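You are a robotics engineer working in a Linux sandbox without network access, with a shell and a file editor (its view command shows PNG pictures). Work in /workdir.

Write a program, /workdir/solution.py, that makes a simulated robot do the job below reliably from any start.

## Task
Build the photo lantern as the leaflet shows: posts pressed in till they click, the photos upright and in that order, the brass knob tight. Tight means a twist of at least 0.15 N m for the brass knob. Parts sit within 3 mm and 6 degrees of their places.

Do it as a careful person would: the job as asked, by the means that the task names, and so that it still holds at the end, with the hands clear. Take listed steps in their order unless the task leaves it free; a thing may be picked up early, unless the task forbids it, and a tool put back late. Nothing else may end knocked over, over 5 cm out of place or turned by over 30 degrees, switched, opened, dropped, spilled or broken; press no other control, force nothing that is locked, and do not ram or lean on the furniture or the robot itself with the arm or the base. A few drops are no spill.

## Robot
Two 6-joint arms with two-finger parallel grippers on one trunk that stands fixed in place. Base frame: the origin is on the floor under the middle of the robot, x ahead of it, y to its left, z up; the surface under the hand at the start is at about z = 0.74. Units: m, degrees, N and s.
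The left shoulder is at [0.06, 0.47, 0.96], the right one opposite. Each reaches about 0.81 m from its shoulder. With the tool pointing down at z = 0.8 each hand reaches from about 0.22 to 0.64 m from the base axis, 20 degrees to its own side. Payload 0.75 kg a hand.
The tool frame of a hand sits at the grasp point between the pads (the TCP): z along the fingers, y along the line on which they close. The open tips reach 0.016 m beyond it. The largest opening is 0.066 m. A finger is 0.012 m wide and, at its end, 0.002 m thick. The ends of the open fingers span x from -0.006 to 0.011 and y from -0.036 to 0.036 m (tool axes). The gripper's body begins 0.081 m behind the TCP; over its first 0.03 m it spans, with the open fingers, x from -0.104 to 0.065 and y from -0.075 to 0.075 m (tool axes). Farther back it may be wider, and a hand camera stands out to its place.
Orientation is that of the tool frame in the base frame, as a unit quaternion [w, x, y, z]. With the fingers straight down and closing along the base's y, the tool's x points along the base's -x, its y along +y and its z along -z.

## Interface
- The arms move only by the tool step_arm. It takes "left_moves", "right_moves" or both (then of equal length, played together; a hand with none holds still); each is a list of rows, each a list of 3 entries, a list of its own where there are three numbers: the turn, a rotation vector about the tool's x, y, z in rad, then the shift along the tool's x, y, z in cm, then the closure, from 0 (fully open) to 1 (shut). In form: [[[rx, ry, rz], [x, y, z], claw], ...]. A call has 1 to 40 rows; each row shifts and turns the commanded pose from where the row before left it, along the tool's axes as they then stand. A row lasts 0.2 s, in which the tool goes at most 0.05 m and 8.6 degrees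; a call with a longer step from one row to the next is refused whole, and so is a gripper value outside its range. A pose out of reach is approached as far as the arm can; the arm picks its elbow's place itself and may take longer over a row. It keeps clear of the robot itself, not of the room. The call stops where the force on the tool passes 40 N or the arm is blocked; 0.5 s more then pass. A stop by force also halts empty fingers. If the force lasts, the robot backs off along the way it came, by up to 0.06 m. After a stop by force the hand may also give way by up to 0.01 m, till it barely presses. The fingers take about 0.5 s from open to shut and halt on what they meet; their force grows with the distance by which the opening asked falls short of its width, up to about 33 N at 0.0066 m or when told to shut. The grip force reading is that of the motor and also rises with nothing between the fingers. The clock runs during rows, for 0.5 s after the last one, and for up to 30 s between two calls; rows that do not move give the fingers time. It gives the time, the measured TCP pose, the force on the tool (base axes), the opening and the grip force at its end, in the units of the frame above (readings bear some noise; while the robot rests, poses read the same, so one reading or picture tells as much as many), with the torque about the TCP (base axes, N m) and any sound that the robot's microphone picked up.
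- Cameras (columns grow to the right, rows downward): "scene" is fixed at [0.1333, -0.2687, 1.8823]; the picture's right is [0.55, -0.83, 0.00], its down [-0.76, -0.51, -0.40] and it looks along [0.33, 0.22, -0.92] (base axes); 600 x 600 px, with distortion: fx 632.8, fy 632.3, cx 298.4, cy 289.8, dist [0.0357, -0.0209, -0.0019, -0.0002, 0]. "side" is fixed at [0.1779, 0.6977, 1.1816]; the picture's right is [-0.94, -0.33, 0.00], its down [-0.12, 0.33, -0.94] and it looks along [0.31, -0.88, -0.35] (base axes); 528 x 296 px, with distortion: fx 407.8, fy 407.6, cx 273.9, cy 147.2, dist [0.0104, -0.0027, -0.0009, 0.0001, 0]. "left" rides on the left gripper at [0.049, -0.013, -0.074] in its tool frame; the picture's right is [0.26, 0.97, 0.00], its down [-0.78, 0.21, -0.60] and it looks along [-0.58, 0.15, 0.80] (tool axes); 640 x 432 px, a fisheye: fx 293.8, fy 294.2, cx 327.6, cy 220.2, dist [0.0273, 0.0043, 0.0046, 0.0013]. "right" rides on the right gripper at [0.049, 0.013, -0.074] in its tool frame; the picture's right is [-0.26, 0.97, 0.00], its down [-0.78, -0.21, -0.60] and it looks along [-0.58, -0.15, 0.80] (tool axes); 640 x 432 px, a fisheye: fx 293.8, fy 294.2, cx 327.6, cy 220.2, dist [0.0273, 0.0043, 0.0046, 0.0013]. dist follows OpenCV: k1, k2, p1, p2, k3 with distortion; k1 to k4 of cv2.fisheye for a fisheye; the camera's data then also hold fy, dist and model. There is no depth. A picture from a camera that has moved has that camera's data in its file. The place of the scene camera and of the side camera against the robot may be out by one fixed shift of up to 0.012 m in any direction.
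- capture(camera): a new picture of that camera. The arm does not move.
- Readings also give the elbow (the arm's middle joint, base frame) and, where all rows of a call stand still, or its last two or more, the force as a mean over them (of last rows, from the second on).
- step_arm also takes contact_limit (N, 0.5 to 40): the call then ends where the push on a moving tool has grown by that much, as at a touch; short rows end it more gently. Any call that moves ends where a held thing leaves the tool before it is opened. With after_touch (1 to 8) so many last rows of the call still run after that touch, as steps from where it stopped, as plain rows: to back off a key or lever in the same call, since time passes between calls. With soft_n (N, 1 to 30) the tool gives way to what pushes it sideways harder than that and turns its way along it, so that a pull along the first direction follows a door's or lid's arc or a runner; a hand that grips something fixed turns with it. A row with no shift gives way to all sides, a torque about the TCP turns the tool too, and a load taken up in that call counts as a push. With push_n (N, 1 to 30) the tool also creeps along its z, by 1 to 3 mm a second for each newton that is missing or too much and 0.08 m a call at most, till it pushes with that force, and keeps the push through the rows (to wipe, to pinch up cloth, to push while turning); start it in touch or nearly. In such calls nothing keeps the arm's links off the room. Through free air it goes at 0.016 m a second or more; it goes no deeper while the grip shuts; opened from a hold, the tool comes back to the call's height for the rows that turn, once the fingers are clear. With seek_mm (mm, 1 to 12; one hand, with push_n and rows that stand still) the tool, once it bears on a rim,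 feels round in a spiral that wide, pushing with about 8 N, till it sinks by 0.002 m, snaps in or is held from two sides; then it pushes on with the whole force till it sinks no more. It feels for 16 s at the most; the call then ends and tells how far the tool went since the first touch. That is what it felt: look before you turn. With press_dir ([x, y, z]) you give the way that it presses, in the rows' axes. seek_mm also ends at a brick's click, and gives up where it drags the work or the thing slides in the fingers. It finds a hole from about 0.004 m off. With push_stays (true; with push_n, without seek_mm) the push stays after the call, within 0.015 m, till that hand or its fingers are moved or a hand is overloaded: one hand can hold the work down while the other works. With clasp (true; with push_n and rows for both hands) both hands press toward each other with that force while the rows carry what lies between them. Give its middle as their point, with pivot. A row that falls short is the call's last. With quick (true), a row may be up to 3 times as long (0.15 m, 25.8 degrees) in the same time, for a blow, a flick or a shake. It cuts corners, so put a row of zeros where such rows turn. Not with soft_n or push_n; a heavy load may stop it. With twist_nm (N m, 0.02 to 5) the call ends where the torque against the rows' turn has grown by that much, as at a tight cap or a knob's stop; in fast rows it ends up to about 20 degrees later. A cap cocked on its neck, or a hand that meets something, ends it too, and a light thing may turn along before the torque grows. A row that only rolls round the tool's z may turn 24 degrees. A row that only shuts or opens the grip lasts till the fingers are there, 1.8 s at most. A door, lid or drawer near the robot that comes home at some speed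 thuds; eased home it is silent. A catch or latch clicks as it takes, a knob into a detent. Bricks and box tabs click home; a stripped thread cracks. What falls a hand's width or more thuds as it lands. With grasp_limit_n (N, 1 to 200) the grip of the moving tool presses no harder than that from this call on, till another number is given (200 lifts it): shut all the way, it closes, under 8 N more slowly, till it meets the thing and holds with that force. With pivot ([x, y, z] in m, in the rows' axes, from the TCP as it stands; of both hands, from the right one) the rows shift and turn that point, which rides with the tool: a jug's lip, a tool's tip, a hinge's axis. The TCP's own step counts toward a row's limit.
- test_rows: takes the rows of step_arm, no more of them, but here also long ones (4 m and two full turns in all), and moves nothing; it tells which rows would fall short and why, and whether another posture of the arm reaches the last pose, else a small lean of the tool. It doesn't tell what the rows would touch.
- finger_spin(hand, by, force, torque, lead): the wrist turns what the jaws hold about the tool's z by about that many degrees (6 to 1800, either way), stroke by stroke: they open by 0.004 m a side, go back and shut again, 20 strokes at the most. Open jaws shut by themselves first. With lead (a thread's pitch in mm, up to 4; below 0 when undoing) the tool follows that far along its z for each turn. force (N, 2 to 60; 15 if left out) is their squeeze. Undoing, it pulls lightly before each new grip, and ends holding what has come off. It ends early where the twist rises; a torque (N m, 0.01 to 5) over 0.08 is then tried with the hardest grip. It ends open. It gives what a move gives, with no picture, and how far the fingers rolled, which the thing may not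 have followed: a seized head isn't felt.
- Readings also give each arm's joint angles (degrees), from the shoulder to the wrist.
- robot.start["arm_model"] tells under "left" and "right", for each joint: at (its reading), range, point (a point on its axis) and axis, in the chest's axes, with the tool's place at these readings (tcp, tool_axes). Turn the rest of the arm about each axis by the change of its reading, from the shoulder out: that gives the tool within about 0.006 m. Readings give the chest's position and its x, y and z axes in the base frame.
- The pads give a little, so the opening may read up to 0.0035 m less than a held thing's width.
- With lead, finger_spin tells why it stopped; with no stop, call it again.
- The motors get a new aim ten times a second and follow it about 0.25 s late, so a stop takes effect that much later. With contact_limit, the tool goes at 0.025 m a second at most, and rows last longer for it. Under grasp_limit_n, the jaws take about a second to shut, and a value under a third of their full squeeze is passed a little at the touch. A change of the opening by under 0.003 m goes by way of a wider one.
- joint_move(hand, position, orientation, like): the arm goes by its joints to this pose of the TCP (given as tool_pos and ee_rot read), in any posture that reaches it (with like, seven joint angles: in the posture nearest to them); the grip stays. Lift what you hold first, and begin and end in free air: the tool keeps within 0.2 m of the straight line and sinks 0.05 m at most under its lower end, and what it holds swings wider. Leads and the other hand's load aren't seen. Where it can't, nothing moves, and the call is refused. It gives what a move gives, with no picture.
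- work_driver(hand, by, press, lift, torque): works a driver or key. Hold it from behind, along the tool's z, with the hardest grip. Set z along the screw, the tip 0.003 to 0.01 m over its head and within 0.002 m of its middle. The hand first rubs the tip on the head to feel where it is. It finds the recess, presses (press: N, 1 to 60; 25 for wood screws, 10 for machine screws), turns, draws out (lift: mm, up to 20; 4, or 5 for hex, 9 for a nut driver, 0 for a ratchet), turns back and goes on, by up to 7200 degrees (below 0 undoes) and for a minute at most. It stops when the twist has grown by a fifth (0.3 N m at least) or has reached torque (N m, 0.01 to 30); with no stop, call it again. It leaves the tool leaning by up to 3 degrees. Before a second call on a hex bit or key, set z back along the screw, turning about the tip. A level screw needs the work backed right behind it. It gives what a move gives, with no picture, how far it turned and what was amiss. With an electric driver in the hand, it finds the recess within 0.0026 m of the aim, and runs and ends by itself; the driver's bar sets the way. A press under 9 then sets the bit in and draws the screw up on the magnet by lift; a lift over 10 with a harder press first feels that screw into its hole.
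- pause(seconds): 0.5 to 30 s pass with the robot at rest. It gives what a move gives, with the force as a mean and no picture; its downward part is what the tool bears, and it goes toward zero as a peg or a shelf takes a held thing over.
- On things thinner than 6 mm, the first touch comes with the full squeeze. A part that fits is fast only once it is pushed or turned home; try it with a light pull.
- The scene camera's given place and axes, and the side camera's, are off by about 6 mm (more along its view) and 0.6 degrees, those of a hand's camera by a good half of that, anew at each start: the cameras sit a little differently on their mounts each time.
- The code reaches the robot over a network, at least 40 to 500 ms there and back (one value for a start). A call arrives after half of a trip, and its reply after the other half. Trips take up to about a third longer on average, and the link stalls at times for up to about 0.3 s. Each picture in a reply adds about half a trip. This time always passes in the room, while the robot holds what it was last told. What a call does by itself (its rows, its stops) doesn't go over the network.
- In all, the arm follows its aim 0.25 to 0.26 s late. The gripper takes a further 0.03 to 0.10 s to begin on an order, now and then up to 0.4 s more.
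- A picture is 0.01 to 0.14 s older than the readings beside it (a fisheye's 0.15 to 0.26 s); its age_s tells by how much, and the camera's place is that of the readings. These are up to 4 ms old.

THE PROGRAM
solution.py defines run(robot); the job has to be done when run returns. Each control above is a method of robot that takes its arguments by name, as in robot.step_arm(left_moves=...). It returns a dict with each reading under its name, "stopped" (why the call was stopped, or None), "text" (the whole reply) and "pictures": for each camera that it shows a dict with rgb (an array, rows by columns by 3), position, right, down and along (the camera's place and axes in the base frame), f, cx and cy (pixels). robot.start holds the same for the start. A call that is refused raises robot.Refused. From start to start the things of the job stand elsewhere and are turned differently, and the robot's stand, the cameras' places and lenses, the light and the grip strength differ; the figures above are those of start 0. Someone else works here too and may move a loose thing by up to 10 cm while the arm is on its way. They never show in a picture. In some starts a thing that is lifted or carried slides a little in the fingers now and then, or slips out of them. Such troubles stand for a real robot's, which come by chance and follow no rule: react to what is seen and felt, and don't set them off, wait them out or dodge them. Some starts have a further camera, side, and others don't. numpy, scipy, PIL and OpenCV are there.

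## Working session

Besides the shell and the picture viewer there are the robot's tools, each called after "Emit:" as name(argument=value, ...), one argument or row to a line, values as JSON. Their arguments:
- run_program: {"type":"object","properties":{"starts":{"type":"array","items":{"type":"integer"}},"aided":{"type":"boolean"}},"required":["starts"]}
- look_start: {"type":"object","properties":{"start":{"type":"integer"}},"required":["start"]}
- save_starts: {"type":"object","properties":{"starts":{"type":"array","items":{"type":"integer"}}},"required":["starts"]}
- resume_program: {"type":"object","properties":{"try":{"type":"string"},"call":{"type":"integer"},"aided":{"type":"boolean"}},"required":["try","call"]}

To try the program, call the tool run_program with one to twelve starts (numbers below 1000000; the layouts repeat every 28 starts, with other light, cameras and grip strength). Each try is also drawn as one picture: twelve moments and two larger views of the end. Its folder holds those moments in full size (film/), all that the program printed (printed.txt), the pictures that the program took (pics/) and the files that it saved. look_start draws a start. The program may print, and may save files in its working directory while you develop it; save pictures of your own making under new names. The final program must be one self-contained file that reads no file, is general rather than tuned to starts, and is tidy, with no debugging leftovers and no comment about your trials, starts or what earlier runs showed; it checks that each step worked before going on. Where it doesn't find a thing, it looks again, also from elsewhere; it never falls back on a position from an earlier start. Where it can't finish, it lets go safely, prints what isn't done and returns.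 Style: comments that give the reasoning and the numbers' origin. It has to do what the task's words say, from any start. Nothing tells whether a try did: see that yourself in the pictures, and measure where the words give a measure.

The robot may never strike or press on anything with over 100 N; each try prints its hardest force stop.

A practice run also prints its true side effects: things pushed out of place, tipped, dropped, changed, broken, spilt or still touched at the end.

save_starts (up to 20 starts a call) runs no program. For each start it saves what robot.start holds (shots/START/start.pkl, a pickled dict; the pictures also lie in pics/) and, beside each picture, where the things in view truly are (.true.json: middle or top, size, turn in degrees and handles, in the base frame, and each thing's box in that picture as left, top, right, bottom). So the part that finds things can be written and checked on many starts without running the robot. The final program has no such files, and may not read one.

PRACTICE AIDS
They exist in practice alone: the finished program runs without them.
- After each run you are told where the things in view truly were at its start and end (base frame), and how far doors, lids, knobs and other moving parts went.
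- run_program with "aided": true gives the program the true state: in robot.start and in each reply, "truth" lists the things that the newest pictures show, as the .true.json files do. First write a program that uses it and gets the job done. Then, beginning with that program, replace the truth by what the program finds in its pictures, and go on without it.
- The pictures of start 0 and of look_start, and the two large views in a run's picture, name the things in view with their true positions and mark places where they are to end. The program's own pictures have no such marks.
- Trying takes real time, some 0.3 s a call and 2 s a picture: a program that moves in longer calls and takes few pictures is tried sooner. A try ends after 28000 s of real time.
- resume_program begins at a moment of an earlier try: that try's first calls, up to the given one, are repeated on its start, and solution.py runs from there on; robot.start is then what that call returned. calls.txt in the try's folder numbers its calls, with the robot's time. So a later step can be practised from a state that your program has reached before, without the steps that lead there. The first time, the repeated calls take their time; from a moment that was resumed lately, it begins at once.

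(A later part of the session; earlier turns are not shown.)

```bash
cd /workdir && cat src/35_kit.py src/40_vision.py
```

```text
DOWN = np.diag([-1.0, 1, -1])  # the tool's axes with the fingers straight down
TIP = np.array([4, 0, 16]) * MM  # between the fingers' ends, which are what touches a part
LYING = spread((0.3, 0.3, 0.03), (0.03, 0.03, 0.2))  # what a part that lies flat may have stirred between two looks
STANDING = spread((0.2, 0.2, 0.05), 0.15)            # the same for one that stands loose in a hole or slot


class Hold:
    """A way to hold a part: the fingertips at a point (mm), the hand leaning back from it by pitch (degrees)."""

    def __init__(self, point, pitch, cost=0.0, heading=0):
        axes = turn(heading * DEG * Z) @ turn(-pitch * DEG * Y) @ DOWN
        self.tool = pose(np.array(point) * MM, axes) @ pose(-TIP)
        self.pitch, self.cost = pitch, cost


class Part(Thing):
    def __init__(self, name, shape, width, ways, holds, stir=LYING):
        """width: between the fingers (mm). ways: in how many ways round the part looks the same."""
        super().__init__(name, shape, np.eye(4), spread(1, 1))
        self.width, self.holds, self.stir = width * MM, holds, stir
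        self.turns = [upright(0, 0, 0, i * 2 * np.pi / ways) for i in range(ways)]
        self.lost = True     # not seen yet, or no longer seen where it was
        self.seated = False  # built into the lantern


def low_hold(lowest, pitch, x=0.0, y=0.0, cost=0.0):
    """A hold in which the lower corner of the 10 mm wide fingertip is at this height."""
    return Hold((x, y, lowest + 5 * abs(np.sin(pitch * DEG))), pitch, cost)


class Kit:
    def __init__(self):
        self.board = Thing("board", board_shape(), np.eye(4))
        self.leaflet = Thing("leaflet", leaflet_shape(), np.eye(4))
        # The base is wider than the hand opens: one finger goes into its recess, the other outside.
        self.base = Part("base", base_shape(), 39, 4,
                         [low_hold(RECESS_FLOOR + 0.5, p, 2, y, p / 100) for p in (10, 20, 30, 40) for y in (-40.5, 40.5)])
        # A hand that leans by about 30 degrees sees the foot of the post that it holds.
        holds, shape = [Hold((0, 0, 72), p, ((p - 27) / 15) ** 2) for p in range(20, 55, 5)], post_shape()
        self.posts = [Part("post", shape, 20, 4, holds, STANDING) for _ in RACK_PLACES]
        self.votive = Part("votive", votive_shape(), 40, 24, [low_hold(33, p, cost=p / 40) for p in (0, 7, 14, 25, 35, 45)])
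        holds = [Hold((0, -aside, 88), p, (p / 50) ** 2 + aside / 12, 90) for p in range(10, 70, 5) for aside in (0, 12, 24)]
        shape = photo_shape()
        self.photos = [Part(colour + " photo", shape, 4, 2, holds, STANDING)
                       for colour in ("green", "blue", "orange", "white")]  # in the leaflet's order
        self.deck = Part("deck", deck_shape(), 20, 4, [Hold((0, 0, 27), p, p / 60) for p in range(0, 50, 10)])
        self.roof = Part("roof", roof_shape(), 38, 4, [low_hold(24, p, cost=p / 60) for p in range(0, 50, 10)])
        self.cowl = Part("cowl", cowl_shape(), 50.5, 24, [low_hold(1.5, p, cost=p / 60) for p in range(0, 55, 10)])
        self.knob = Part("knob", knob_shape(), 25, 24, [low_hold(4, p, cost=p / 60) for p in range(0, 55, 10)])
        self.parts = [self.base, *self.posts, self.votive, *self.photos, self.deck, self.roof, self.cowl, self.knob]


# ---------------------------------------------------------------------------
# Fitting shapes to the edges in a picture
# ---------------------------------------------------------------------------

PIXEL_SHIFT = -0.5  # the given centre counts from a pixel's corner, OpenCV from its middle
GAMMA = 1.5       # pixel values to this power are about proportional to light
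BINS = 12         # directions that edges are sorted into for the coarse search
SPACING = 4.0     # px between the points at which an edge is measured
EDGE_NOISE = 1.5  # px; several times the scatter of one point, as neighbours err together


def contrast(change):
    """The size of a change of red, green and blue. Hue counts more, as shadows have none."""
    return np.sqrt(change.mean(-1) ** 2 + 3 * change.var(-1))


def camera_pose(picture):
    axes = np.c_[picture["right"], picture["down"], picture["along"]]
    return pose(picture["position"], Rotation.from_matrix(axes).as_matrix())


class View:
    """One picture. The camera sits at anchor @ mount; fits move the anchor."""

    def __init__(self, picture, anchor, mount=np.eye(4)):
        self.rgb = np.asarray(picture["rgb"])
        self.fisheye = picture.get("model") == "fisheye"
        self.focal = np.array([picture["f"], picture.get("fy", picture["f"])])
        self.centre = np.array([picture["cx"], picture["cy"]]) + PIXEL_SHIFT
        self.dist = np.r_[picture.get("dist", []), np.zeros(5)]
        self.anchor, self.mount = anchor, mount
        self.riders = []  # things that hide the view and move with it, in the anchor's frame
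        self.image = cv2.GaussianBlur(self.rgb.astype(np.float32), (0, 0), 0.7)
        self.light = cv2.GaussianBlur((self.rgb.astype(np.float32) / 255) ** GAMMA, (0, 0), 0.7)
        self._maps = {}

    @property
    def camera(self):
        return self.anchor @ self.mount

    def project(self, points):
        x, y, z = np.moveaxis(carry(inverse(self.camera), points), -1, 0)
        k = self.dist
        if self.fisheye:
            r = np.hypot(x, y) + 1e-12
            angle = np.minimum(np.arctan2(r, z), 1.6)
            s = angle ** 2
            scale = angle * (1 + s * (k[0] + s * (k[1] + s * (k[2] + s * k[3])))) / r
            u, v = x * scale, y * scale
        else:
            x, y = np.clip(x / np.maximum(z, 1e-3), -1.2, 1.2), np.clip(y / np.maximum(z, 1e-3), -1.2, 1.2)
            s = x * x + y * y
            scale = 1 + s * (k[0] + s * (k[1] + s * k[4]))
            u = x * scale + 2 * k[2] * x * y + k[3] * (s + 2 * x * x)
            v = y * scale + k[2] * (s + 2 * y * y) + 2 * k[3] * x * y
        return np.stack([u, v], -1) * self.focal + self.centre

    def inside(self, pixels, border=4):
        size = np.array(self.rgb.shape[1::-1])
        ok = ((pixels > border) & (pixels < size - 1 - border)).all(-1)
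        if self.fisheye:  # the lens draws a disc of 1.14 focal lengths
            ok &= norm(pixels - self.centre) < 1.14 * self.focal[0] - 2 * border
        return ok

    def sample(self, image, pixels):
        pixels = pixels.astype(np.float32)
        return cv2.remap(image, pixels[..., 0], pixels[..., 1], cv2.INTER_LINEAR, borderMode=cv2.BORDER_REPLICATE)

    def hidden(self, points, things):
        eye = self.camera[:3, 3]
        rays = (points - eye) / norm(points - eye)[:, None]
        out = np.zeros(len(points), bool)
        for thing in [*things, *(rider.at(self.anchor @ rider.pose) for rider in self.riders)]:
            back = inverse(thing.pose)
            for solid in thing.shape.solids:
                to = carry(thing.pose, solid.middle) - eye
                near = np.flatnonzero(~out & (to @ to - (rays @ to) ** 2 < (solid.radius + 3 * abs(thing.margin)) ** 2))
                if len(near):
                    out[near] = solid.hides(carry(back, eye), carry(back, points[near]), thing.margin)
        return out

    def marks(self, things, others=(), spacing=SPACING):
        """Points on the edges that the things show, evenly spaced in the picture."""
        eye = self.camera[:3, 3]
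        rows = []
        for number, thing in enumerate(things):
            own = thing.shape.seen_from(carry(inverse(thing.pose), eye))
            rows.append(np.c_[carry(thing.pose, own[:, :3]), own[:, 3:6] @ thing.pose[:3, :3].T,
                              own[:, 6:8], own[:, 8] + 10000 * number, np.full(len(own), number)])
        rows = np.concatenate(rows)
        rows = rows[self.inside(self.project(rows[:, :3]))]
        rows = rows[~self.hidden(rows[:, :3], [*things, *others])]
        pixels = self.project(rows[:, :3])
        along = self.project(rows[:, :3] + 1e-5 * rows[:, 3:6]) - pixels
        length = norm(along) * rows[:, 6] / 1e-5
        across = along[:, ::-1] * (1, -1) / (norm(along)[:, None] + 1e-12)
        keep = np.flatnonzero(np.diff(np.floor(np.cumsum(np.r_[0, length]) / spacing)))
        weight = np.ones(len(keep))
        if len(rows) > 12 and len(keep):
            # Two edges that run side by side within the blur can't be told apart.
            distance, other = cKDTree(pixels).query(pixels[keep], 12)
            parallel = abs(np.einsum("ij,ikj->ik", across[keep], across[other])) > 0.8
            weight[((distance < 2.6) & parallel & (rows[other, 8] != rows[keep, 8:9])).any(1)] = 0.2
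        return Marks(rows[keep, :3], pixels[keep], across[keep], rows[keep, 7].astype(int),
                     rows[keep, 9].astype(int), weight)

    def motion(self, marks, origin):
        """How the marks' pixels move with a change of pose about origin: n x 2 x 6."""
        shift = np.stack([self.project(marks.points + 1e-5 * axis) - marks.pixels for axis in np.eye(3)], -1) / 1e-5
        return np.concatenate([shift, np.cross((marks.points - origin)[:, None], shift)], -1)

    def peaks(self, marks, reach):
        """Where edges cross each mark's normal (px) and how clear each is (0 to 1)."""
        steps = np.arange(-reach - 4, reach + 5.0)
        middle = marks.pixels[:, None] + steps[:, None] * marks.across[:, None]
        along = (marks.across[:, ::-1] * (1, -1))[:, None]
        light = np.mean([self.sample(self.light, middle + t * along) for t in (-2, -1, 0, 1, 2)], 0)
        profile = 255 * light ** (1 / GAMMA)
        # The lens blurs light, not pixel values, so an edge lies where the light changes fastest.
        response, slope = contrast(light[:, 4:-2] - light[:, 2:-4]), (profile[:, 4:-2] - profile[:, 2:-4]) / 2
        size = contrast(slope)
        clear = size ** 2 / (size ** 2 + 3.0 * size + 2.0 ** 2)
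        clear[(marks.kind == HOLE)[:, None] & (slope.mean(-1) > 0)] = 0
        lines = marks.kind == LINE
        grey = profile[lines].mean(-1)
        before, after = grey[:, 3:-3] - grey[:, :-6], grey[:, 3:-3] - grey[:, 6:]
        height = np.maximum(np.minimum(before, after), 0)
        response[lines], clear[lines] = before + after, height ** 2 / (height ** 2 + 3.5 ** 2)
        a, b, c = response[:, :-2], response[:, 1:-1], response[:, 2:]
        top = (b > a) & (b >= c)
        fine = np.where(top, (a - c) / np.minimum(2 * (a - 2 * b + c), -1e-6), 0)
        return steps[4:-4] + fine, np.where(top, clear[:, 1:-1], 0)

    def edge_maps(self, blur):
        """For each direction, how near a step (first BINS maps) or a pale line (the others) is."""
        if not self._maps:
            self._maps[0] = self._thin_edges()
        if blur not in self._maps:
            near = [cv2.GaussianBlur(m, (0, 0), blur) * (2.5 * blur) for m in self._maps[0]]
            self._maps[blur] = np.minimum(near, 1).astype(np.float16)
        return self._maps[blur]

    def _thin_edges(self):
        dx, dy = (cv2.Sobel(self.image, -1, *order, scale=1 / 8) for order in ((1, 0), (0, 1)))
        grey = self.image.mean(-1)
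        grid = np.stack(np.meshgrid(np.arange(grey.shape[1]), np.arange(grey.shape[0])), -1).astype(np.float32)
        u, v = np.meshgrid(np.arange(-7, 8), np.arange(-7, 8))
        steps, lines, thin_steps, thin_lines = [], [], [], []
        for angle in np.arange(BINS) * np.pi / BINS:
            c, s = np.float32(np.cos(angle)), np.float32(np.sin(angle))

            def smear(image, length):
                kernel = np.exp(-(u * c + v * s) ** 2 / 0.5 - (v * c - u * s) ** 2 / (2 * length ** 2))
                return cv2.filter2D(image, -1, (kernel / kernel.sum()).astype(np.float32))

            def beside(image, distance):
                return np.maximum(*(self.sample(image, grid + np.array([c, s]) * d) for d in (distance, -distance)))

            step = contrast(smear(dx * c + dy * s, 1.5))
            long = smear(grey, 3.5)
            line = np.maximum(long - beside(long, 3), 0)
            steps.append(step)
            lines.append(line)
            thin_steps.append((step >= beside(step, 1)) * step ** 2 / (step ** 2 + 3.0 * step + 3.0 ** 2))
            thin_lines.append((line >= beside(line, 1)) * line ** 2 / (line ** 2 + 3.0 ** 2))
        # An edge counts only in the directions that lie within about 20 degrees of its own.
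        return np.concatenate([np.array(thin_steps) * (np.array(steps) > 0.9 * np.max(steps, 0)),
                               np.array(thin_lines) * (np.array(lines) > 0.6 * np.max(lines, 0))])

    def search(self, marks, origin, cov, count=6, budget=12000):
        """The changes of pose, within cov, that best lay the marks on edges."""
        if len(marks.points) < 8:
            return [np.zeros(6)]
        marks = marks.some(np.linspace(0, len(marks.points) - 1, min(len(marks.points), 300)).astype(int))
        root = np.linalg.cholesky(cov + 1e-14 * np.eye(6))
        motion = self.motion(marks, origin)
        # Try the directions that move the picture most, in steps of equally many pixels.
        _, size, ways = np.linalg.svd((motion @ root).reshape(-1, 6) / np.sqrt(len(motion)), full_matrices=False)
        step = 3.0
        while np.prod(2 * np.floor(3 * size / step) + 1) > 2 * budget:
            step *= 1.1
        ranges = [np.arange(-n, n + 1) * step / (s + 1e-9) for s, n in zip(size, np.floor(3 * size / step))]
        sigmas = np.stack(np.meshgrid(*ranges), -1).reshape(-1, 6)
        sigmas = sigmas[norm(sigmas) < 3.3]
        changes = sigmas @ ways @ root.T
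        maps = self.edge_maps(2 if step < 5 else 3)
        layer = np.round(np.arctan2(marks.across[:, 1], marks.across[:, 0]) * BINS / np.pi).astype(int) % BINS
        layer += BINS * (marks.kind == LINE)
        score = []
        for part in np.array_split(changes, len(changes) // 2000 + 1):
            u, v = (np.clip(marks.pixels[:, i] + 0.5 + part @ motion[:, i].T, 0, maps.shape[2 - i] - 1).astype(int)
                    for i in (0, 1))
            score.append(maps[layer, v, u].astype(np.float32) @ marks.weight / marks.weight.sum())
        score = np.concatenate(score) * (1 - 0.01 * norm(sigmas) ** 2)
        best = []
        while len(best) < count and score.max() > 0:
            top = score.argmax()
            best.append(changes[top])
            score[norm((sigmas - sigmas[top]) * size) < 1.8 * step] = 0
        return best or [np.zeros(6)]

    def fit(self, things, priors, others=(), reaches=(8, 3)):
        """Moves the things in priors (or this view, if it is a key) until the edges match.

        priors maps each to its expected pose and that pose's covariance. Returns
        a Fit: the covariances afterwards and how well each thing's edges were met.
        """
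        keys = list(priors)
        stiffness = np.zeros((6 * len(keys),) * 2)
        for i, key in enumerate(keys):
            stiffness[6 * i:6 * i + 6, 6 * i:6 * i + 6] = np.linalg.inv(priors[key][1] + 1e-12 * np.eye(6))
        total, met, marks = stiffness, np.zeros(0), None
        for reach in reaches:
            marks = self.marks(things, others)
            met = np.zeros(len(marks.points))
            if len(marks.points) < 4:
                break
            places, clear = self.peaks(marks, reach)
            now = [key.anchor if key is self else key.pose for key in keys]
            strayed = np.concatenate([gap(at, priors[key][0]) for key, at in zip(keys, now)])
            columns = []
            for key, at in zip(keys, now):
                moved = -np.ones(len(met)) if key is self else marks.owner == things.index(key)
                columns.append(np.einsum("i,ij,ijk->ik", moved, marks.across, self.motion(marks, at[:3, 3])))
            jacobian = np.concatenate(columns, 1)
            change = np.zeros(len(strayed))
            # Each mark is drawn to the edges near it, in a window that narrows step by step.
            for window in np.r_[np.geomspace(0.6 * reach, 0.8, 10), 0.8, 0.8]:
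                pull = clear * np.exp(-0.5 * ((places - (jacobian @ change)[:, None]) / window) ** 2)
                met = pull.sum(1)
                aim = (pull * places).sum(1) / (met + 1e-9)
                weight = marks.weight * met / (met + 0.3) / (EDGE_NOISE * max(1, window / 1.5)) ** 2
                total = jacobian.T @ (weight[:, None] * jacobian) + stiffness
                change = np.linalg.solve(total, jacobian.T @ (weight * aim) - stiffness @ strayed)
            for i, (key, at) in enumerate(zip(keys, now)):
                setattr(key, "anchor" if key is self else "pose", nudged(at, change[6 * i:6 * i + 6]))
        cov = np.linalg.inv(total)
        return Fit({key: cov[6 * i:6 * i + 6, 6 * i:6 * i + 6] for i, key in enumerate(keys)},
                   {thing: marks.weight[marks.owner == i].sum() for i, thing in enumerate(things)},
                   {thing: (marks.weight * met)[marks.owner == i].sum() for i, thing in enumerate(things)})

    def find_self(self, things, cov, others=()):
        """Fits this view to things whose poses are known, from the most promising beginnings."""
        expected, tries = self.anchor, []
        for change in self.search(self.marks(things, others), expected[:3, 3], cov, budget=30000):
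            self.anchor = nudged(expected, -change)
            tries.append((self.fit(things, {self: (expected, cov)}, others), self.anchor))
        fit, self.anchor = max(tries, key=lambda found: found[0].share())
        return fit

    def find_thing(self, thing, cov, others=(), count=6):
        """Fits one thing, which lies within cov of its pose, to this view."""
        expected, tries = thing.pose, []
        for change in [np.zeros(6)] + self.search(self.marks([thing], others), expected[:3, 3], cov, count):
            thing.pose = nudged(expected, change)
            tries.append((self.fit([thing], {thing: (expected, cov)}, others, (6, 4, 3)), thing.pose))
        fit, thing.pose = max(tries, key=lambda found: found[0].share())
        return fit


class Marks:
    def __init__(self, points, pixels, across, kind, owner, weight):
        self.points, self.pixels, self.across = points, pixels, across
        self.kind, self.owner, self.weight = kind, owner, weight

    def some(self, which):
        return Marks(*(value[which] for value in vars(self).values()))


class Fit:
    def __init__(self, cov, shown, met):
        self.cov, self.shown, self.met = cov, shown, met

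    def share(self, *things):
        """How much of the things' edges (of all, if none is named) lies on edges of the picture."""
        things = things or self.shown
        return sum(self.met[t] for t in things) / (sum(self.shown[t] for t in things) + 4)
```

```bash
cd /workdir && cat src/50_arm.py src/60_bench.py
```

```text
# ---------------------------------------------------------------------------
# One arm: its kinematics, its joints' friction, and how far it truly is from its readings
# ---------------------------------------------------------------------------

# Links (m) and the upper arm's bend, from robot.start["arm_model"].
UPPER_ARM, FOREARM, HAND, BEND = 0.3059, 0.300, 0.1997, 11.23 * DEG
STRETCH = 0.598  # shoulder to wrist at most; the last 8 mm cost the elbow its last 18 degrees
# The joints' ranges less a margin. The wrist stays bent, so that its two rolls never line up.
LOWEST = np.array([-120, -85, 20, -150, 10, -168]) * DEG
HIGHEST = np.array([120, 66, 165, 150, 120, 168]) * DEG
# A joint moves only once its command leads it by the sag plus or minus its friction
# (measured by sweeping each joint to and fro).
SAG = np.array([0, -1.33, -0.4, 0, -0.15, 0]) * DEG
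FRICTION = np.array([0.13, 1.0, 0.5, 0.2, 0.27, 0.2]) * DEG
OPEN = 0.066
LOCAL = slice(-6, None)  # the error terms that hold only near the present posture


class Trouble(Exception):
    """A step didn't go as planned."""


class Arm:
    def __init__(self, robot, side):
        self.robot, self.side = robot, side
        start = robot.start
        self.shoulder = np.add(start["chest position"], start["arm_model"][side]["point"][1])
        self.signs = np.array([-1, 1, 1, -1, 1, -1] if side == "left" else [1] * 6)
        self.claw = 0.0
        self.load = self.grip = None  # the thing in the fingers and its pose in the tool's frame
        self.lead = SAG.copy()
        count = self.error_terms(HIGHEST).shape[1]
        self.errors, self.doubt = np.zeros(count), np.eye(count)
        self.read(start)
        self.looked_from = self.q
        self.stated_mount = inverse(self.reading) @ camera_pose(start["pictures"][side])
        self.mount = self.stated_mount

    # -- Kinematics

    def chain(self, q):
        """The poses of upper arm, forearm and tool, and the tool's Jacobian."""
        waist = turn(q[0] * Z)
        upper = pose(self.shoulder, waist @ turn((q[1] + BEND) * Y))
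        fore = pose(carry(upper, UPPER_ARM * Z), waist @ turn((q[1] + q[2]) * Y))
        wrist, rolled = carry(fore, FOREARM * Z), fore[:3, :3] @ turn(q[3] * Z)
        axes = rolled @ turn(q[4] * Y) @ turn(q[5] * Z)
        tool = pose(wrist + HAND * axes[:, 2], axes)
        about = np.array([Z, waist[:, 1], waist[:, 1], fore[:3, 2], rolled[:, 1], axes[:, 2]])
        levers = tool[:3, 3] - np.array([self.shoulder, self.shoulder, fore[:3, 3], wrist, wrist, wrist])
        return upper, fore, tool, np.c_[np.cross(about, levers), about].T

    def joints_for(self, reading):
        """The joint angles for a pose as read (stretched at most to STRETCH), and the stretch it asks."""
        to = carry(reading, -HAND * Z) - self.shoulder
        length = np.clip(norm(to), 0.1, STRETCH)
        elbow = np.arccos((length ** 2 - UPPER_ARM ** 2 - FOREARM ** 2) / (2 * UPPER_ARM * FOREARM))
        shoulder = np.arccos(to[2] / norm(to)) - np.arctan2(FOREARM * np.sin(elbow), UPPER_ARM + FOREARM * np.cos(elbow))
        waist = np.arctan2(to[1], to[0])
        rest = (turn(waist * Z) @ turn((shoulder + elbow) * Y)).T @ reading[:3, :3]
        return np.array([waist, shoulder - BEND, elbow + BEND, np.arctan2(rest[1, 2], rest[0, 2]),
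                         tilt_of(rest), np.arctan2(rest[2, 1], -rest[2, 0])]), norm(to)

    def error_terms(self, q):
        """How each unknown error, at its usual size, takes the true tool away from the read one."""
        _, _, tool, jacobian = self.chain(q)
        zeros = jacobian * np.array([0.7, 0.7, 0.7, 2.5, 2.5, 2.5]) * DEG    # the joints' zero marks
        bending = -jacobian[:, 1:5] * jacobian[2, 1:5] * 2 * DEG             # links that give under their weight
        hand = both(tool[:3, :3]) @ spread(5, 1) ** 0.5                      # the hand on its flange
        stand = np.c_[np.eye(6)[:, :3] * (8 * MM, 8 * MM, 2 * MM),           # the shoulder against the board
                      np.r_[np.cross(Z, tool[:3, 3] - 0.45 * X), Z] * 0.7 * DEG]
        return np.c_[zeros, bending, hand, stand, spread(0.7, 0.15) ** 0.5]

    def tool_at(self, q):
        return nudged(self.chain(q)[2], self.error_terms(q) @ self.errors)

    def solve(self, tool, rounds=3):
        """The joint angles that truly put the tool at that pose, and the stretch it asks."""
        q, stretch = self.joints_for(tool)
        for _ in range(rounds):
            q, stretch = self.joints_for(nudged(tool, -self.error_terms(q) @ self.errors))
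        return q, stretch

    def strain(self, tool):
        """How awkward a pose is: about 1 near a limit, infinite beyond."""
        if self.joints_for(tool)[1] > STRETCH + 0.03:
            return np.inf
        q, stretch = self.solve(tool, 1)
        spare = np.minimum(q - LOWEST, HIGHEST - q)[[1, 3, 4, 5]].min()
        if stretch > STRETCH - 2 * MM or spare < 3 * DEG:
            return np.inf
        return (max(0, stretch - STRETCH + 0.03) / 0.03) ** 2 + max(0, 1 - spare / (20 * DEG)) ** 2 \
            + 0.04 * (q[3] ** 2 + q[5] ** 2)

    def hand(self, tool, width, margin=-0.3 * MM):
        """The two fingers and the palm."""
        fingers = [Thing("finger", FINGERS[s], tool @ pose(s * width / 2 * Y), margin=margin) for s in FINGERS]
        return fingers + [Thing("palm", PALM, tool, margin=margin)]

    def links(self, q):
        return [Thing("link", LINK, at) for at in self.chain(q)[:2]]

    def body(self, margin=0.0):
        return self.hand(self.tool, self.width, margin) + self.links(self.q)

    # -- What the readings and the camera tell

    def read(self, reply):
        def value(name):
            return np.array(reply[f"{self.side}_{name}"])

        self.width, self.force = float(value("width")), value("contact_force")
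        self.q = value("joint angles")[[0, 1, 3, 4, 5, 6]] * self.signs * DEG
        self.refine(pose(value("tool_pos"), Rotation.from_quat(np.roll(value("ee_rot"), -1)).as_matrix()))

    def refine(self, reading):
        """The joints read to 0.1 degrees, which is 1 mm at the hand; the pose fills in the rest."""
        _, _, tool, jacobian = self.chain(self.q)
        weighted = jacobian.T @ np.linalg.inv(spread(0.04, 0.04))
        self.q = self.q + np.linalg.solve(weighted @ jacobian + np.eye(6) / (0.1 * DEG) ** 2,
                                          weighted @ gap(reading, tool))
        self.reading = reading
        self.follow()

    def follow(self):
        self.tool = self.tool_at(self.q)
        if self.load:
            now = self.tool @ self.grip
            self.load.cov = turned_cov(self.load.cov, now[:3, :3] @ self.load.pose[:3, :3].T)
            self.load.pose = now

    def snap(self):
        """A view from the hand's camera, and the covariance of the tool's pose in it."""
        picture = self.robot.capture(camera=self.side)["pictures"][self.side]
        aim = self.q + self.lead
        self.refine(camera_pose(picture) @ inverse(self.stated_mount))
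        self.lead = aim - self.q
        fading = np.ones(len(self.errors))
        fading[LOCAL] = 0.9 * np.exp(-norm(self.q - self.looked_from) / (25 * DEG))
        self.errors = self.errors * fading
        self.doubt = self.doubt * np.outer(fading, fading) + np.diag(1 - fading ** 2)
        self.looked_from = self.q
        self.follow()
        return View(picture, self.tool, self.mount), self.tool_cov()

    def tool_cov(self):
        terms = self.error_terms(self.q)
        return terms @ self.doubt @ terms.T

    def learn(self, tool, cov):
        """A Kalman update of the errors, from the tool's pose and covariance after a fit."""
        before = self.tool_cov()
        gain = self.doubt @ self.error_terms(self.q).T @ np.linalg.inv(before)
        as_read = self.chain(self.q)[2]
        self.errors = self.errors + gain @ (gap(tool, as_read) - gap(self.tool, as_read))
        self.doubt = self.doubt + gain @ (cov - before) @ gain.T
        self.follow()

    def find_camera(self, picture):
        """The camera sits a few millimetres off its stated place: the fingers' edges tell where."""
        view = View(picture, np.eye(4), self.stated_mount)
        fit = view.find_self(self.hand(np.eye(4), self.width)[:2], spread(3.4, 0.25))
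        self.mount = view.camera
        return fit.share()

    # -- Moving

    def call(self, name, **arguments):
        reply = getattr(self.robot, name)(**arguments)
        self.read(reply)
        return reply

    def play(self, path, rest=0, free=True, extra=0.0, **options):
        """Goes through joint angles, with each joint's command led past its friction.

        In free air, a joint that stays behind shows that its lead was less than reckoned.
        In touch (free is False) it is being held back, and extra is a further lead that presses.
        """
        rows, last, lead = [], self.q, self.lead
        aim = last + lead
        now = self.chain(aim)[2]
        for q in path:
            lead = np.where(abs(q - last) > 0.005 * DEG, SAG + np.sign(q - last) * FRICTION,
                            np.clip(lead, SAG - FRICTION, SAG + FRICTION))
            aim, last = q + lead + extra, q
            step = inverse(now) @ self.chain(aim)[2]
            now = now @ step
            rows += rows_for(step, self.claw)
        rows += rows_for(np.eye(4), self.claw) * rest
        for first in range(0, len(rows), 40):
            reply = self.call("step_arm", **{self.side + "_moves": rows[first:first + 40]}, **options)
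            if reply["stopped"] or "out of reach" in reply["text"]:
                self.lead = SAG.copy()
                raise Trouble(reply["stopped"] or "out of reach")
        self.lead = np.clip(aim - self.q, SAG - FRICTION, SAG + FRICTION) if free else aim - self.q
        return reply

    def glide(self, tool, step=8 * MM, **options):
        """Along a straight line, easing in and out."""
        change = gap(tool, self.tool)
        shares = eased(max(norm(change[:3]), 0.15 * norm(change[3:])) / step)
        return self.play([self.solve(nudged(self.tool, share * change))[0] for share in shares], **options)

    def settle(self, tool, point=np.zeros(3), sideways=0.6 * MM, height=1.5 * MM, angle=0.8 * DEG, tries=8):
        """Small steps, till the point (in the tool's frame) is where that pose of the tool puts it.

        A joint that moves lands 0.35 mm off at random, so each step moves only those that have to.
        """
        for _ in range(tries):
            miss = gap(tool @ pose(point), self.tool @ pose(point))
            if norm(miss[3:]) > angle:
                step = self.solve(tool)[0] - self.q
                step[3:] *= abs(step[3:]) > 0.3 * angle
            elif norm(miss[:2]) > sideways or abs(miss[2]) > height:
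                step = np.zeros(6)
            else:
                return True
            jacobian = self.chain(self.q)[3]
            moves = jacobian[:3] + np.cross(jacobian[3:].T, self.tool[:3, :3] @ point).T
            rest = miss[:3] - moves @ step
            for joints in ([0], [2], [1], [0, 2], [0, 1], [1, 2], [0, 1, 2]):
                scale = np.array([sideways, sideways, height])
                own = np.linalg.lstsq(moves[:, joints] / scale[:, None], rest / scale, rcond=None)[0]
                if norm((rest - moves[:, joints] @ own) / scale) < 0.65:
                    break
            step[joints] = own
            self.play([self.q + np.clip(step, -3 * DEG, 3 * DEG)])
        return False

    def set_width(self, width, **options):
        self.claw = float(np.clip(1 - width / OPEN, 0, 1))
        return self.play([], rest=2, **options)


def rows_for(step, claw):
    """Rows for step_arm that make this step, each within a row's limits of 0.05 m and 8.6 degrees."""
    about = turn_vector(step[:3, :3])
    count = int(max(norm(step[:3, 3]) / 0.048, norm(about) / (8.3 * DEG))) + 1
    return [[(about / count).tolist(), (turn(-about * i / count) @ step[:3, 3] * 100 / count).tolist(), claw]
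            for i in range(count)]


def eased(steps):
    """Shares of a way that is so many full steps long, with shorter steps at both ends."""
    count = int(np.ceil(steps + min(steps, 2)))
    speed = np.minimum(np.minimum(np.arange(count), np.arange(count)[::-1]) + 1, 3)
    return np.cumsum(speed) / speed.sum() if count else np.ones(1)


# ---------------------------------------------------------------------------
# The bench: where everything is, and free ways between things
# ---------------------------------------------------------------------------

ROOM = 25 * MM  # kept free round a travelling hand; the soft arm strays about half as far


class Bench(Kit):
    def __init__(self, robot):
        super().__init__()
        self.robot = robot
        self.arms = self.right, self.left = Arm(robot, "right"), Arm(robot, "left")
        for arm in self.arms:
            arm.find_camera(robot.start["pictures"][arm.side])

    def other(self, arm):
        return self.left if arm is self.right else self.right

    def resting(self):
        return [part for part in self.parts if not part.lost and part not in (self.left.load, self.right.load)]

    def look(self, arm):
        """Takes a picture with this hand, and brings the hand's pose and the parts' up to date."""
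        view, cov = arm.snap()
        other = self.other(arm)
        view.riders = arm.hand(np.eye(4), arm.width, 1.2 * MM)[:2]
        if arm.load:
            view.riders.append(arm.load.at(arm.grip, 2 * MM))
        blinds = other.body(3 * MM) + ([other.load.at(other.load.pose, 2 * MM)] if other.load else [])
        parts = self.resting()
        things = [self.board, *parts]
        if np.trace(cov[:3, :3]) > (2.5 * MM) ** 2:
            view.find_self(things, cov, blinds)
        priors = {view: (arm.tool, cov), **{part: (part.pose, part.cov + part.stir) for part in parts}}
        fit = view.fit(things, priors, blinds, (8, 4, 3))
        arm.learn(view.anchor, fit.cov[view])
        for part in parts:
            if fit.shown[part] > 8:
                part.cov = fit.cov[part]
        view.riders = view.riders[:2]
        for holder in self.arms:
            if holder.load:
                load = holder.load
                found = view.find_thing(load, load.cov + spread(0.3, 0.15), things + other.body(1.5 * MM))
                load.cov, holder.grip = found.cov[load], inverse(holder.tool) @ load.pose
                fit.shown[load], fit.met[load] = found.shown[load], found.met[load]
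        return view, fit

    def room(self, arm, tool, width, without=(), enough=ROOM, q=None):
        """The least distance from the hand at this pose, or from what it holds, to anything else."""
        movers = arm.hand(tool, width) + ([arm.load.at(tool @ arm.grip)] if arm.load not in (None, *without) else [])
        obstacles = [thing for thing in (self.board, self.leaflet, *self.resting()) if thing not in without]
        least = enough
        if q is not None:
            other = self.other(arm)
            movers.append(arm.links(q)[1])
            obstacles += other.body() + ([other.load] if other.load else [])
            least = min(least, *(carry(m.pose, m.shape.skin)[:, 2].min() - BOARD_Z for m in movers))
        for mover, obstacle in itertools.product(movers, obstacles):
            least = mover.distance(obstacle, least) if least > 0 else least
        return least

    def travel(self, arm, tool, width=None):
        """Takes the hand to a pose, as high over the table as it must."""
        wide = arm.width if width is None else max(arm.width, width)
        ends = [arm.tool, tool]
        rooms = [self.room(arm, end, w, q=arm.solve(end)[0]) for end, w in zip(ends, (wide, wide))]
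        best = -np.inf, None
        for rise, back in ((None, 0), (0, 0), (0.04, 0), (0.08, 0), (0.04, 0.08), (0.13, 0), (0.08, 0.16), (0.2, 0.05)):
            stations = [arm.q]
            for end in ends if rise is not None else ():
                inward = (arm.shoulder - end[:3, 3]) * (1, 1, 0)
                lift = max(ends[0][2, 3], ends[1][2, 3]) + rise - end[2, 3]
                stations.append(np.clip(arm.solve(shifted(end, lift * Z + back * inward / norm(inward)))[0], LOWEST, HIGHEST))
            path = self.through(arm, stations + [arm.solve(tool)[0]])
            spare = 0.0
            for q in path:
                at = arm.tool_at(q)
                wanted = min(ROOM, *(r - 2 * MM + 0.15 * norm(at[:3, 3] - end[:3, 3]) for r, end in zip(rooms, ends)))
                spare = min(spare, self.room(arm, at, wide, enough=max(wanted, MM), q=q) - wanted)
                if spare < best[0]:
                    break
            if spare > best[0]:
                best = spare, path
            if spare >= 0:
                break
        print("travel", arm.side, rise, back, round(best[0], 4), len(best[1]), np.round(rooms, 3))
        if width is not None:
            arm.claw = 1 - width / OPEN
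        arm.play(best[1], rest=1)

    @staticmethod
    def through(arm, stations):
        """Rows' joint angles through the stations: 30 mm or 7 degrees a row."""
        fine = np.concatenate([np.linspace(a, b, 8) for a, b in zip(stations, stations[1:])])
        tools = [arm.chain(q)[2] for q in fine]
        steps = np.array([gap(a, b) for a, b in zip(tools[1:], tools)])
        way = np.cumsum(np.r_[0, np.maximum(norm(steps[:, :3]) / 0.03, norm(steps[:, 3:]) / (7 * DEG))])
        return np.array([np.interp(eased(way[-1]) * way[-1], way, joint) for joint in fine.T]).T

    def park(self, arm):
        self.travel(arm, pose(arm.shoulder * (1, 0.85, 1) + (0.24, 0, 0.07), DOWN))

    def effort(self, arm, part, tool, lifts, width):
        """How awkward it is to have the hand at a part, also so much higher, and to come and go along the fingers."""
        poses = [tool, tool @ pose(-APPROACH * Z)] + [shifted(tool, lift * Z) for lift in lifts]
        strain = max(arm.strain(at) for at in poses[::-1])
        if strain == np.inf:
            return strain
        room = min(self.room(arm, at, width, (part,), 15 * MM) for at in poses)
        return strain + 2 * (1 - room / (15 * MM)) ** 2 if room > 2 * MM else np.inf

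    def choose(self, part, place=None, lifts=(), holds=None, arms=None):
        """The best arm, hold and ways round to take the part up and, if given, to bring it to a place."""
        best = np.inf, None
        for arm, hold in itertools.product(arms or self.arms, holds or part.holds):
            cost, poses = hold.cost, []
            ends = [(part.pose, (LIFT,), opening(part))] + [(place, lifts, part.width + 8 * MM)] * (place is not None)
            for at, higher, width in ends:
                if cost < best[0]:
                    efforts = [self.effort(arm, part, at @ way @ hold.tool, higher, width) for way in part.turns]
                    cost += min(efforts)
                    poses.append(at @ part.turns[np.argmin(efforts)])
            if cost < best[0]:
                best = cost, (arm, hold, *poses)
        return best


APPROACH = 50 * MM
LIFT = 28 * MM


def opening(part):
    return min(OPEN, part.width + 22 * MM)
```

```bash
cd /workdir && cat src/80_steps.py dev/hook.py dev/sol.py dev/dry.py dev/tr.py
```

```text
class Builder(Bench):
    def take(self, part, arm, hold):
        self.travel(arm, part.pose @ hold.tool @ pose(-APPROACH * Z), opening(part))
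        self.look(arm)
        arm.settle(part.pose @ hold.tool @ pose(-APPROACH * Z), TIP, 2 * MM, 5 * MM, 2 * DEG, 2)
        arm.glide(shifted(part.pose @ hold.tool, 3 * MM * Z), rest=1)
        self.look(arm)
        print("settled", arm.settle(part.pose @ hold.tool, TIP, 0.7 * MM, 1 * MM))
        arm.set_width(0)
        print("width", arm.width)
        arm.load, arm.grip = part, inverse(arm.tool) @ part.pose
        part.cov = spread(1.5, 1.5)

    def release(self, arm):
        part = arm.load
        arm.load = None
        arm.claw = 1 - (part.width + 8 * MM) / OPEN
        arm.play([], rest=3)
        arm.glide(arm.tool @ pose(-APPROACH * Z), rest=1)

    def seat_post(self, post, corner):
        def place():
            return self.base.pose @ way
        cost, (arm, hold, post.pose, at) = self.choose(post, self.base.pose @ pose(np.array(corner) * MM), (TENON * MM + 15 * MM,))
        way = inverse(self.base.pose) @ at
        print("post", cost, arm.side, hold.pitch)
        self.take(post, arm, hold)
        arm.glide(shifted(arm.tool, LIFT * Z), 5 * MM)
        self.look(arm)
        def tool(height):
            return shifted(place(), height * MM * Z) @ inverse(arm.grip)
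        def foot():
            return carry(arm.grip, -TENON * MM * Z)
        def state(tag, reply=None):
            g = gap(post.pose @ pose(-TENON * MM * Z), place() @ pose(-TENON * MM * Z))
            print(tag, (g[:3] / MM).round(1), (g[3:] / DEG).round(1), "lead", ((arm.lead - SAG) / DEG).round(1), arm.force,
                  [l for l in reply["text"].split("\n") if not l.startswith(("left", "right", "chest", "t:"))] if reply else "")
        self.travel(arm, tool(TENON + 15))
        self.look(arm)
        arm.glide(tool(TENON + 4), 4 * MM)
        arm.settle(tool(TENON + 3), foot(), 1 * MM)
        state("before look")
        self.look(arm)
        state("after look")
        print(arm.settle(tool(TENON + 1.5), foot(), 0.4 * MM, 1 * MM))
        state("settled")
        for _ in range(7):
            height = gap(post.pose, place())[2] / MM
            state("down", arm.play([arm.solve(tool(height - 3))[0]]))
        jacobian = arm.chain(arm.q)[3]
        q = arm.q
        for force in (2, 4, 6, 9, 12, 15, 18, 0):
            if force and arm.force[2] > 22:
                continue
            wrench = np.r_[-Z, np.cross(arm.tool[:3, :3] @ foot(), -Z)] * force
            state("press %d" % force, arm.play([q], rest=2, free=False, extra=jacobian.T @ wrench / np.array([80, 80, 80, 40, 40, 40])))
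        post.cov = spread(1.5, 1.5)
        self.look(arm)
        state("seen")
        self.release(arm)
        post.cov = spread(1, 1)
        self.look(arm)
        state("released")
        post.seated = True

    def slide_base(self, target):
        cost, (arm, hold, self.base.pose, at) = self.choose(self.base, target)
        print("base", cost, arm.side, hold.pitch)
        self.take(self.base, arm, hold)
        arm.glide(at @ inverse(arm.grip), 5 * MM, rest=1, free=False)
        print(gap(self.base.pose, at), arm.force, arm.lead / DEG)
        arm.play([arm.q], rest=1)
        self.base.cov = spread((3, 3, 0.2), (0.2, 0.2, 3))
        self.look(arm)
        self.release(arm)
        self.base.cov = spread((1, 1, 0.2), (0.2, 0.2, 1))
        self.look(arm)
        print(gap(self.base.pose, at))
        if arm is self.left:
            self.park(arm)

    def build(self):
        self.survey()
        for arm in self.arms:
            self.park(arm)
        for arm in self.arms:
            self.look(arm)
        if self.base.pose[0, 3] > 0.5:
            self.slide_base(upright(0.41, -0.035, BOARD_Z, yaw_of(self.base.pose) + 10 * DEG))
        corners = sorted(square(CORNER, BASE_TOP), key=lambda c: -norm(carry(self.base.pose, np.array(c) * MM) - self.right.shoulder))
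        for post, corner in list(zip(self.posts, corners))[:2]:
            self.seat_post(post, corner)
        self.park(self.right)


def run(robot):
    Builder(robot).build()


# ===== DEV HOOK =====
import pickle, time, traceback, os
np.set_printoptions(precision=2, suppress=True, linewidth=200)
cv2.setNumThreads(1)
LOOKS, CALLS = [], []


class Spy:
    def __init__(s, r):
        s.r, s.start, s.Refused, s.t, s.truth = r, r.start, r.Refused, 0, {}
        s.n = 0

    def __getattr__(s, name):
        def f(**k):
            o = getattr(s.r, name)(**k)
            s.n += 1
            s.t = o.get('t', s.t)
            s.truth = o.get('truth', s.truth)
            CALLS.append((s.n, name, k, {a: b for a, b in o.items() if a != 'pictures'},
                          {c: {a: b for a, b in p.items() if a != 'rgb'} for c, p in o['pictures'].items()}))
            return o
        return f


def snapshot(b):
    keep = lambda o: {k: (b.parts.index(v) if isinstance(v, Part) else v) for k, v in vars(o).items()
                      if isinstance(v, (np.ndarray, float, int, bool, str, Part, type(None)))}
    return pickle.loads(pickle.dumps(dict(things=[keep(t) for t in [*b.parts, b.board, b.leaflet]], arms=[keep(a) for a in b.arms])))


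def restore(b, s):
    for o, d in zip([*b.parts, b.board, b.leaflet, *b.arms], s['things'] + s['arms']):
        vars(o).update(d)
    for a in b.arms:
        a.load = None if a.load is None else b.parts[a.load]


_look = Bench.look


def look(self, arm, *a, **k):
    before = snapshot(self); t0 = time.process_time(); tool = arm.tool
    n = self.robot.n + 1
    try:
        view, fit = out = _look(self, arm, *a, **k)
    finally:
        LOOKS.append((n, arm.side, before, snapshot(self)))
    g = gap(arm.tool, tool)
    print('  #%d t%.0f look %s %.2f' % (n, self.robot.t, arm.side[0], fit.share()), (g[:3] / MM).round(1), (g[3:] / DEG).round(1),
          ' '.join('%s:%.2f/%d' % (t.name[:3], fit.share(t), fit.shown[t]) for t in fit.shown if fit.shown[t] > 15 and (fit.share(t) < .4 or t in (self.left.load, self.right.load))),
          '%.1fs' % (time.process_time() - t0))
    return out


Bench.look = look


def survey_truth(self):
    th = {}
    posts = []
    for t in self.robot.start['truth']:
        th[t['name'].split()[-1] if 'photo' not in t['name'] else t['name']] = t
    t = th['spring photo']; a = (t['yaw'] + 90) * DEG
    c = np.array(t['centre']) - turn(a * Z) @ [.0225, .15, 0]
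    B = self.board.pose = upright(c[0], c[1], BOARD_Z, a)
    self.leaflet.pose = B @ pose((.304, 0, -.009))
    for p in self.parts:
        p.lost = False; p.cov = spread((1.5, 1.5, .1), (.1, .1, 1))
        if p.name in th:
            t = th[p.name]; p.pose = upright(*t['centre'][:2], t['foot_top_z'][0], (t['yaw'] + 90) * DEG)
    for p, at in zip(self.posts, RACK_PLACES):
        p.pose, p.cov = B @ pose(np.array(at) * MM), spread((.4, .4, .2), 1)
    for p, i in zip(self.photos, (0, 3, 1, 2)):
        p.pose, p.cov = B @ pose(np.array(STAND_PLACES[i]) * MM, turn(-3 * DEG * Y)), spread((.5, 1, .2), (.2, 1, .5))


if AIDED:
    Bench.survey = survey_truth
_run = run


def run(robot):
    t0 = time.time()
    try:
        _run(Spy(robot))
    except Exception:
        print(traceback.format_exc())
    pickle.dump((LOOKS, CALLS, {k: v for k, v in robot.start.items()}), open('rec.pkl', 'wb'))
    print('real %.0f cpu %.0f' % (time.time() - t0, time.process_time()))
"""Loads the sources and the hook; a fake robot for dry runs of planning."""
import glob,sys,pickle,json,time
sys.path.insert(0,'/workdir/dev')
from mont import mont,zoom
import tr
AIDED=False
for _f in sorted(glob.glob('/workdir/src/*.py'))+['/workdir/dev/hook.py']: exec(compile(open(_f).read(),_f,'exec'))
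def draw(v,things,others=(),s=2,gamma=.7,spacing=4):
    im=cv2.resize((255*(v.rgb[...,::-1]/255.)**gamma).astype(np.uint8),None,fx=s,fy=s,interpolation=cv2.INTER_CUBIC)
    m=v.marks(things,others,spacing)
    for p,w in zip(m.pixels,m.weight): cv2.circle(im,tuple(np.round(((p+.5)*s-.5)*16).astype(int)),12,(0,0,255) if w>.5 else (0,255,255),-1,cv2.LINE_AA,4)
    return im
class Fake:
    """Kinematics with backlash only."""
    class Refused(Exception): pass
    def __init__(s,n):
        s.start=tr.start(n);th,p=tr.truth(n);s.start['truth']=list(th.values());s.arms={h:Arm(s,h) for h in('left','right')};s.t=0;s.n=0
        s.q={h:a.q for h,a in s.arms.items()};s.aim={h:a.chain(a.q+SAG)[2] for h,a in s.arms.items()};s.w={h:.066 for h in s.arms};s.hold=0.
    def reply(s):
        o=dict(t=s.t,stopped=None,text='',pictures={})
        for h,a in s.arms.items():
            T=a.chain(s.q[h])[2]
            o.update({h+'_tool_pos':T[:3,3],h+'_ee_rot':np.roll(Rotation.from_matrix(T[:3,:3]).as_quat(),1),h+'_width':s.w[h],h+'_contact_force':[0,0,0],h+'_torque':[0,0,0],h+'_joint angles':np.insert(s.q[h]*a.signs/DEG,2,0)})
        return o
    def step_arm(s,**k):
        s.n+=1
        for h,a in s.arms.items():
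            for r,p,c in k.get(h+'_moves',[]):
                assert norm(r)<8.6*DEG and norm(p)<5 and 0<=c<=1
                s.aim[h]=s.aim[h]@pose(np.array(p)/100,turn(r));qc=a.joints_for(s.aim[h])[0]-SAG;s.q[h]=np.clip(s.q[h],qc-FRICTION*1.1,qc+FRICTION*1.1);s.w[h]=max(.066*(1-c),s.hold);s.t+=.2
        s.t+=.7;return s.reply()
class Replay:
    class Refused(Exception): pass
    def __init__(s,run):
        s.dir='/workdir/runs/'+run;s.looks,s.calls,s.start=pickle.load(open(s.dir+'/rec.pkl','rb'));s.t=0;s.n=0;s.calls={c[0]:c for c in s.calls}
    def capture(s,camera):
        s.n+=1;p=dict(s.calls[s.n][4][camera]);p['rgb']=cv2.imread(s.dir+'/pics/%03d_%s.png'%(s.n,camera))[...,::-1].copy();return dict(pictures={camera:p})
def bench_for(robot):
    f=Arm.find_camera;Arm.find_camera=lambda s,p:1
    b=Builder(robot);Arm.find_camera=f;return b
from sol import *
Bench.survey=survey_truth
Bench.look=lambda s,a,*k,**kk:(None,None)
for n in map(int,sys.argv[1:]):
    r=Fake(n);t0=time.time();b=bench_for(r);b.build();print(n,'t',r.t,r.n,'cpu',time.time()-t0)
import json,glob,pickle
def truth(s):
    th={}
    posts=set()
    for f in glob.glob(f'/workdir/shots/{s}/pics/*.true.json'):
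        for t in json.load(open(f))['things']:
            if t['name']=='grooved post': posts.add((*t['centre'],t['yaw']))
            else: th[t['name']]=t
    return th,sorted(posts)
def start(s): return pickle.load(open(f'/workdir/shots/{s}/start.pkl','rb'))
```

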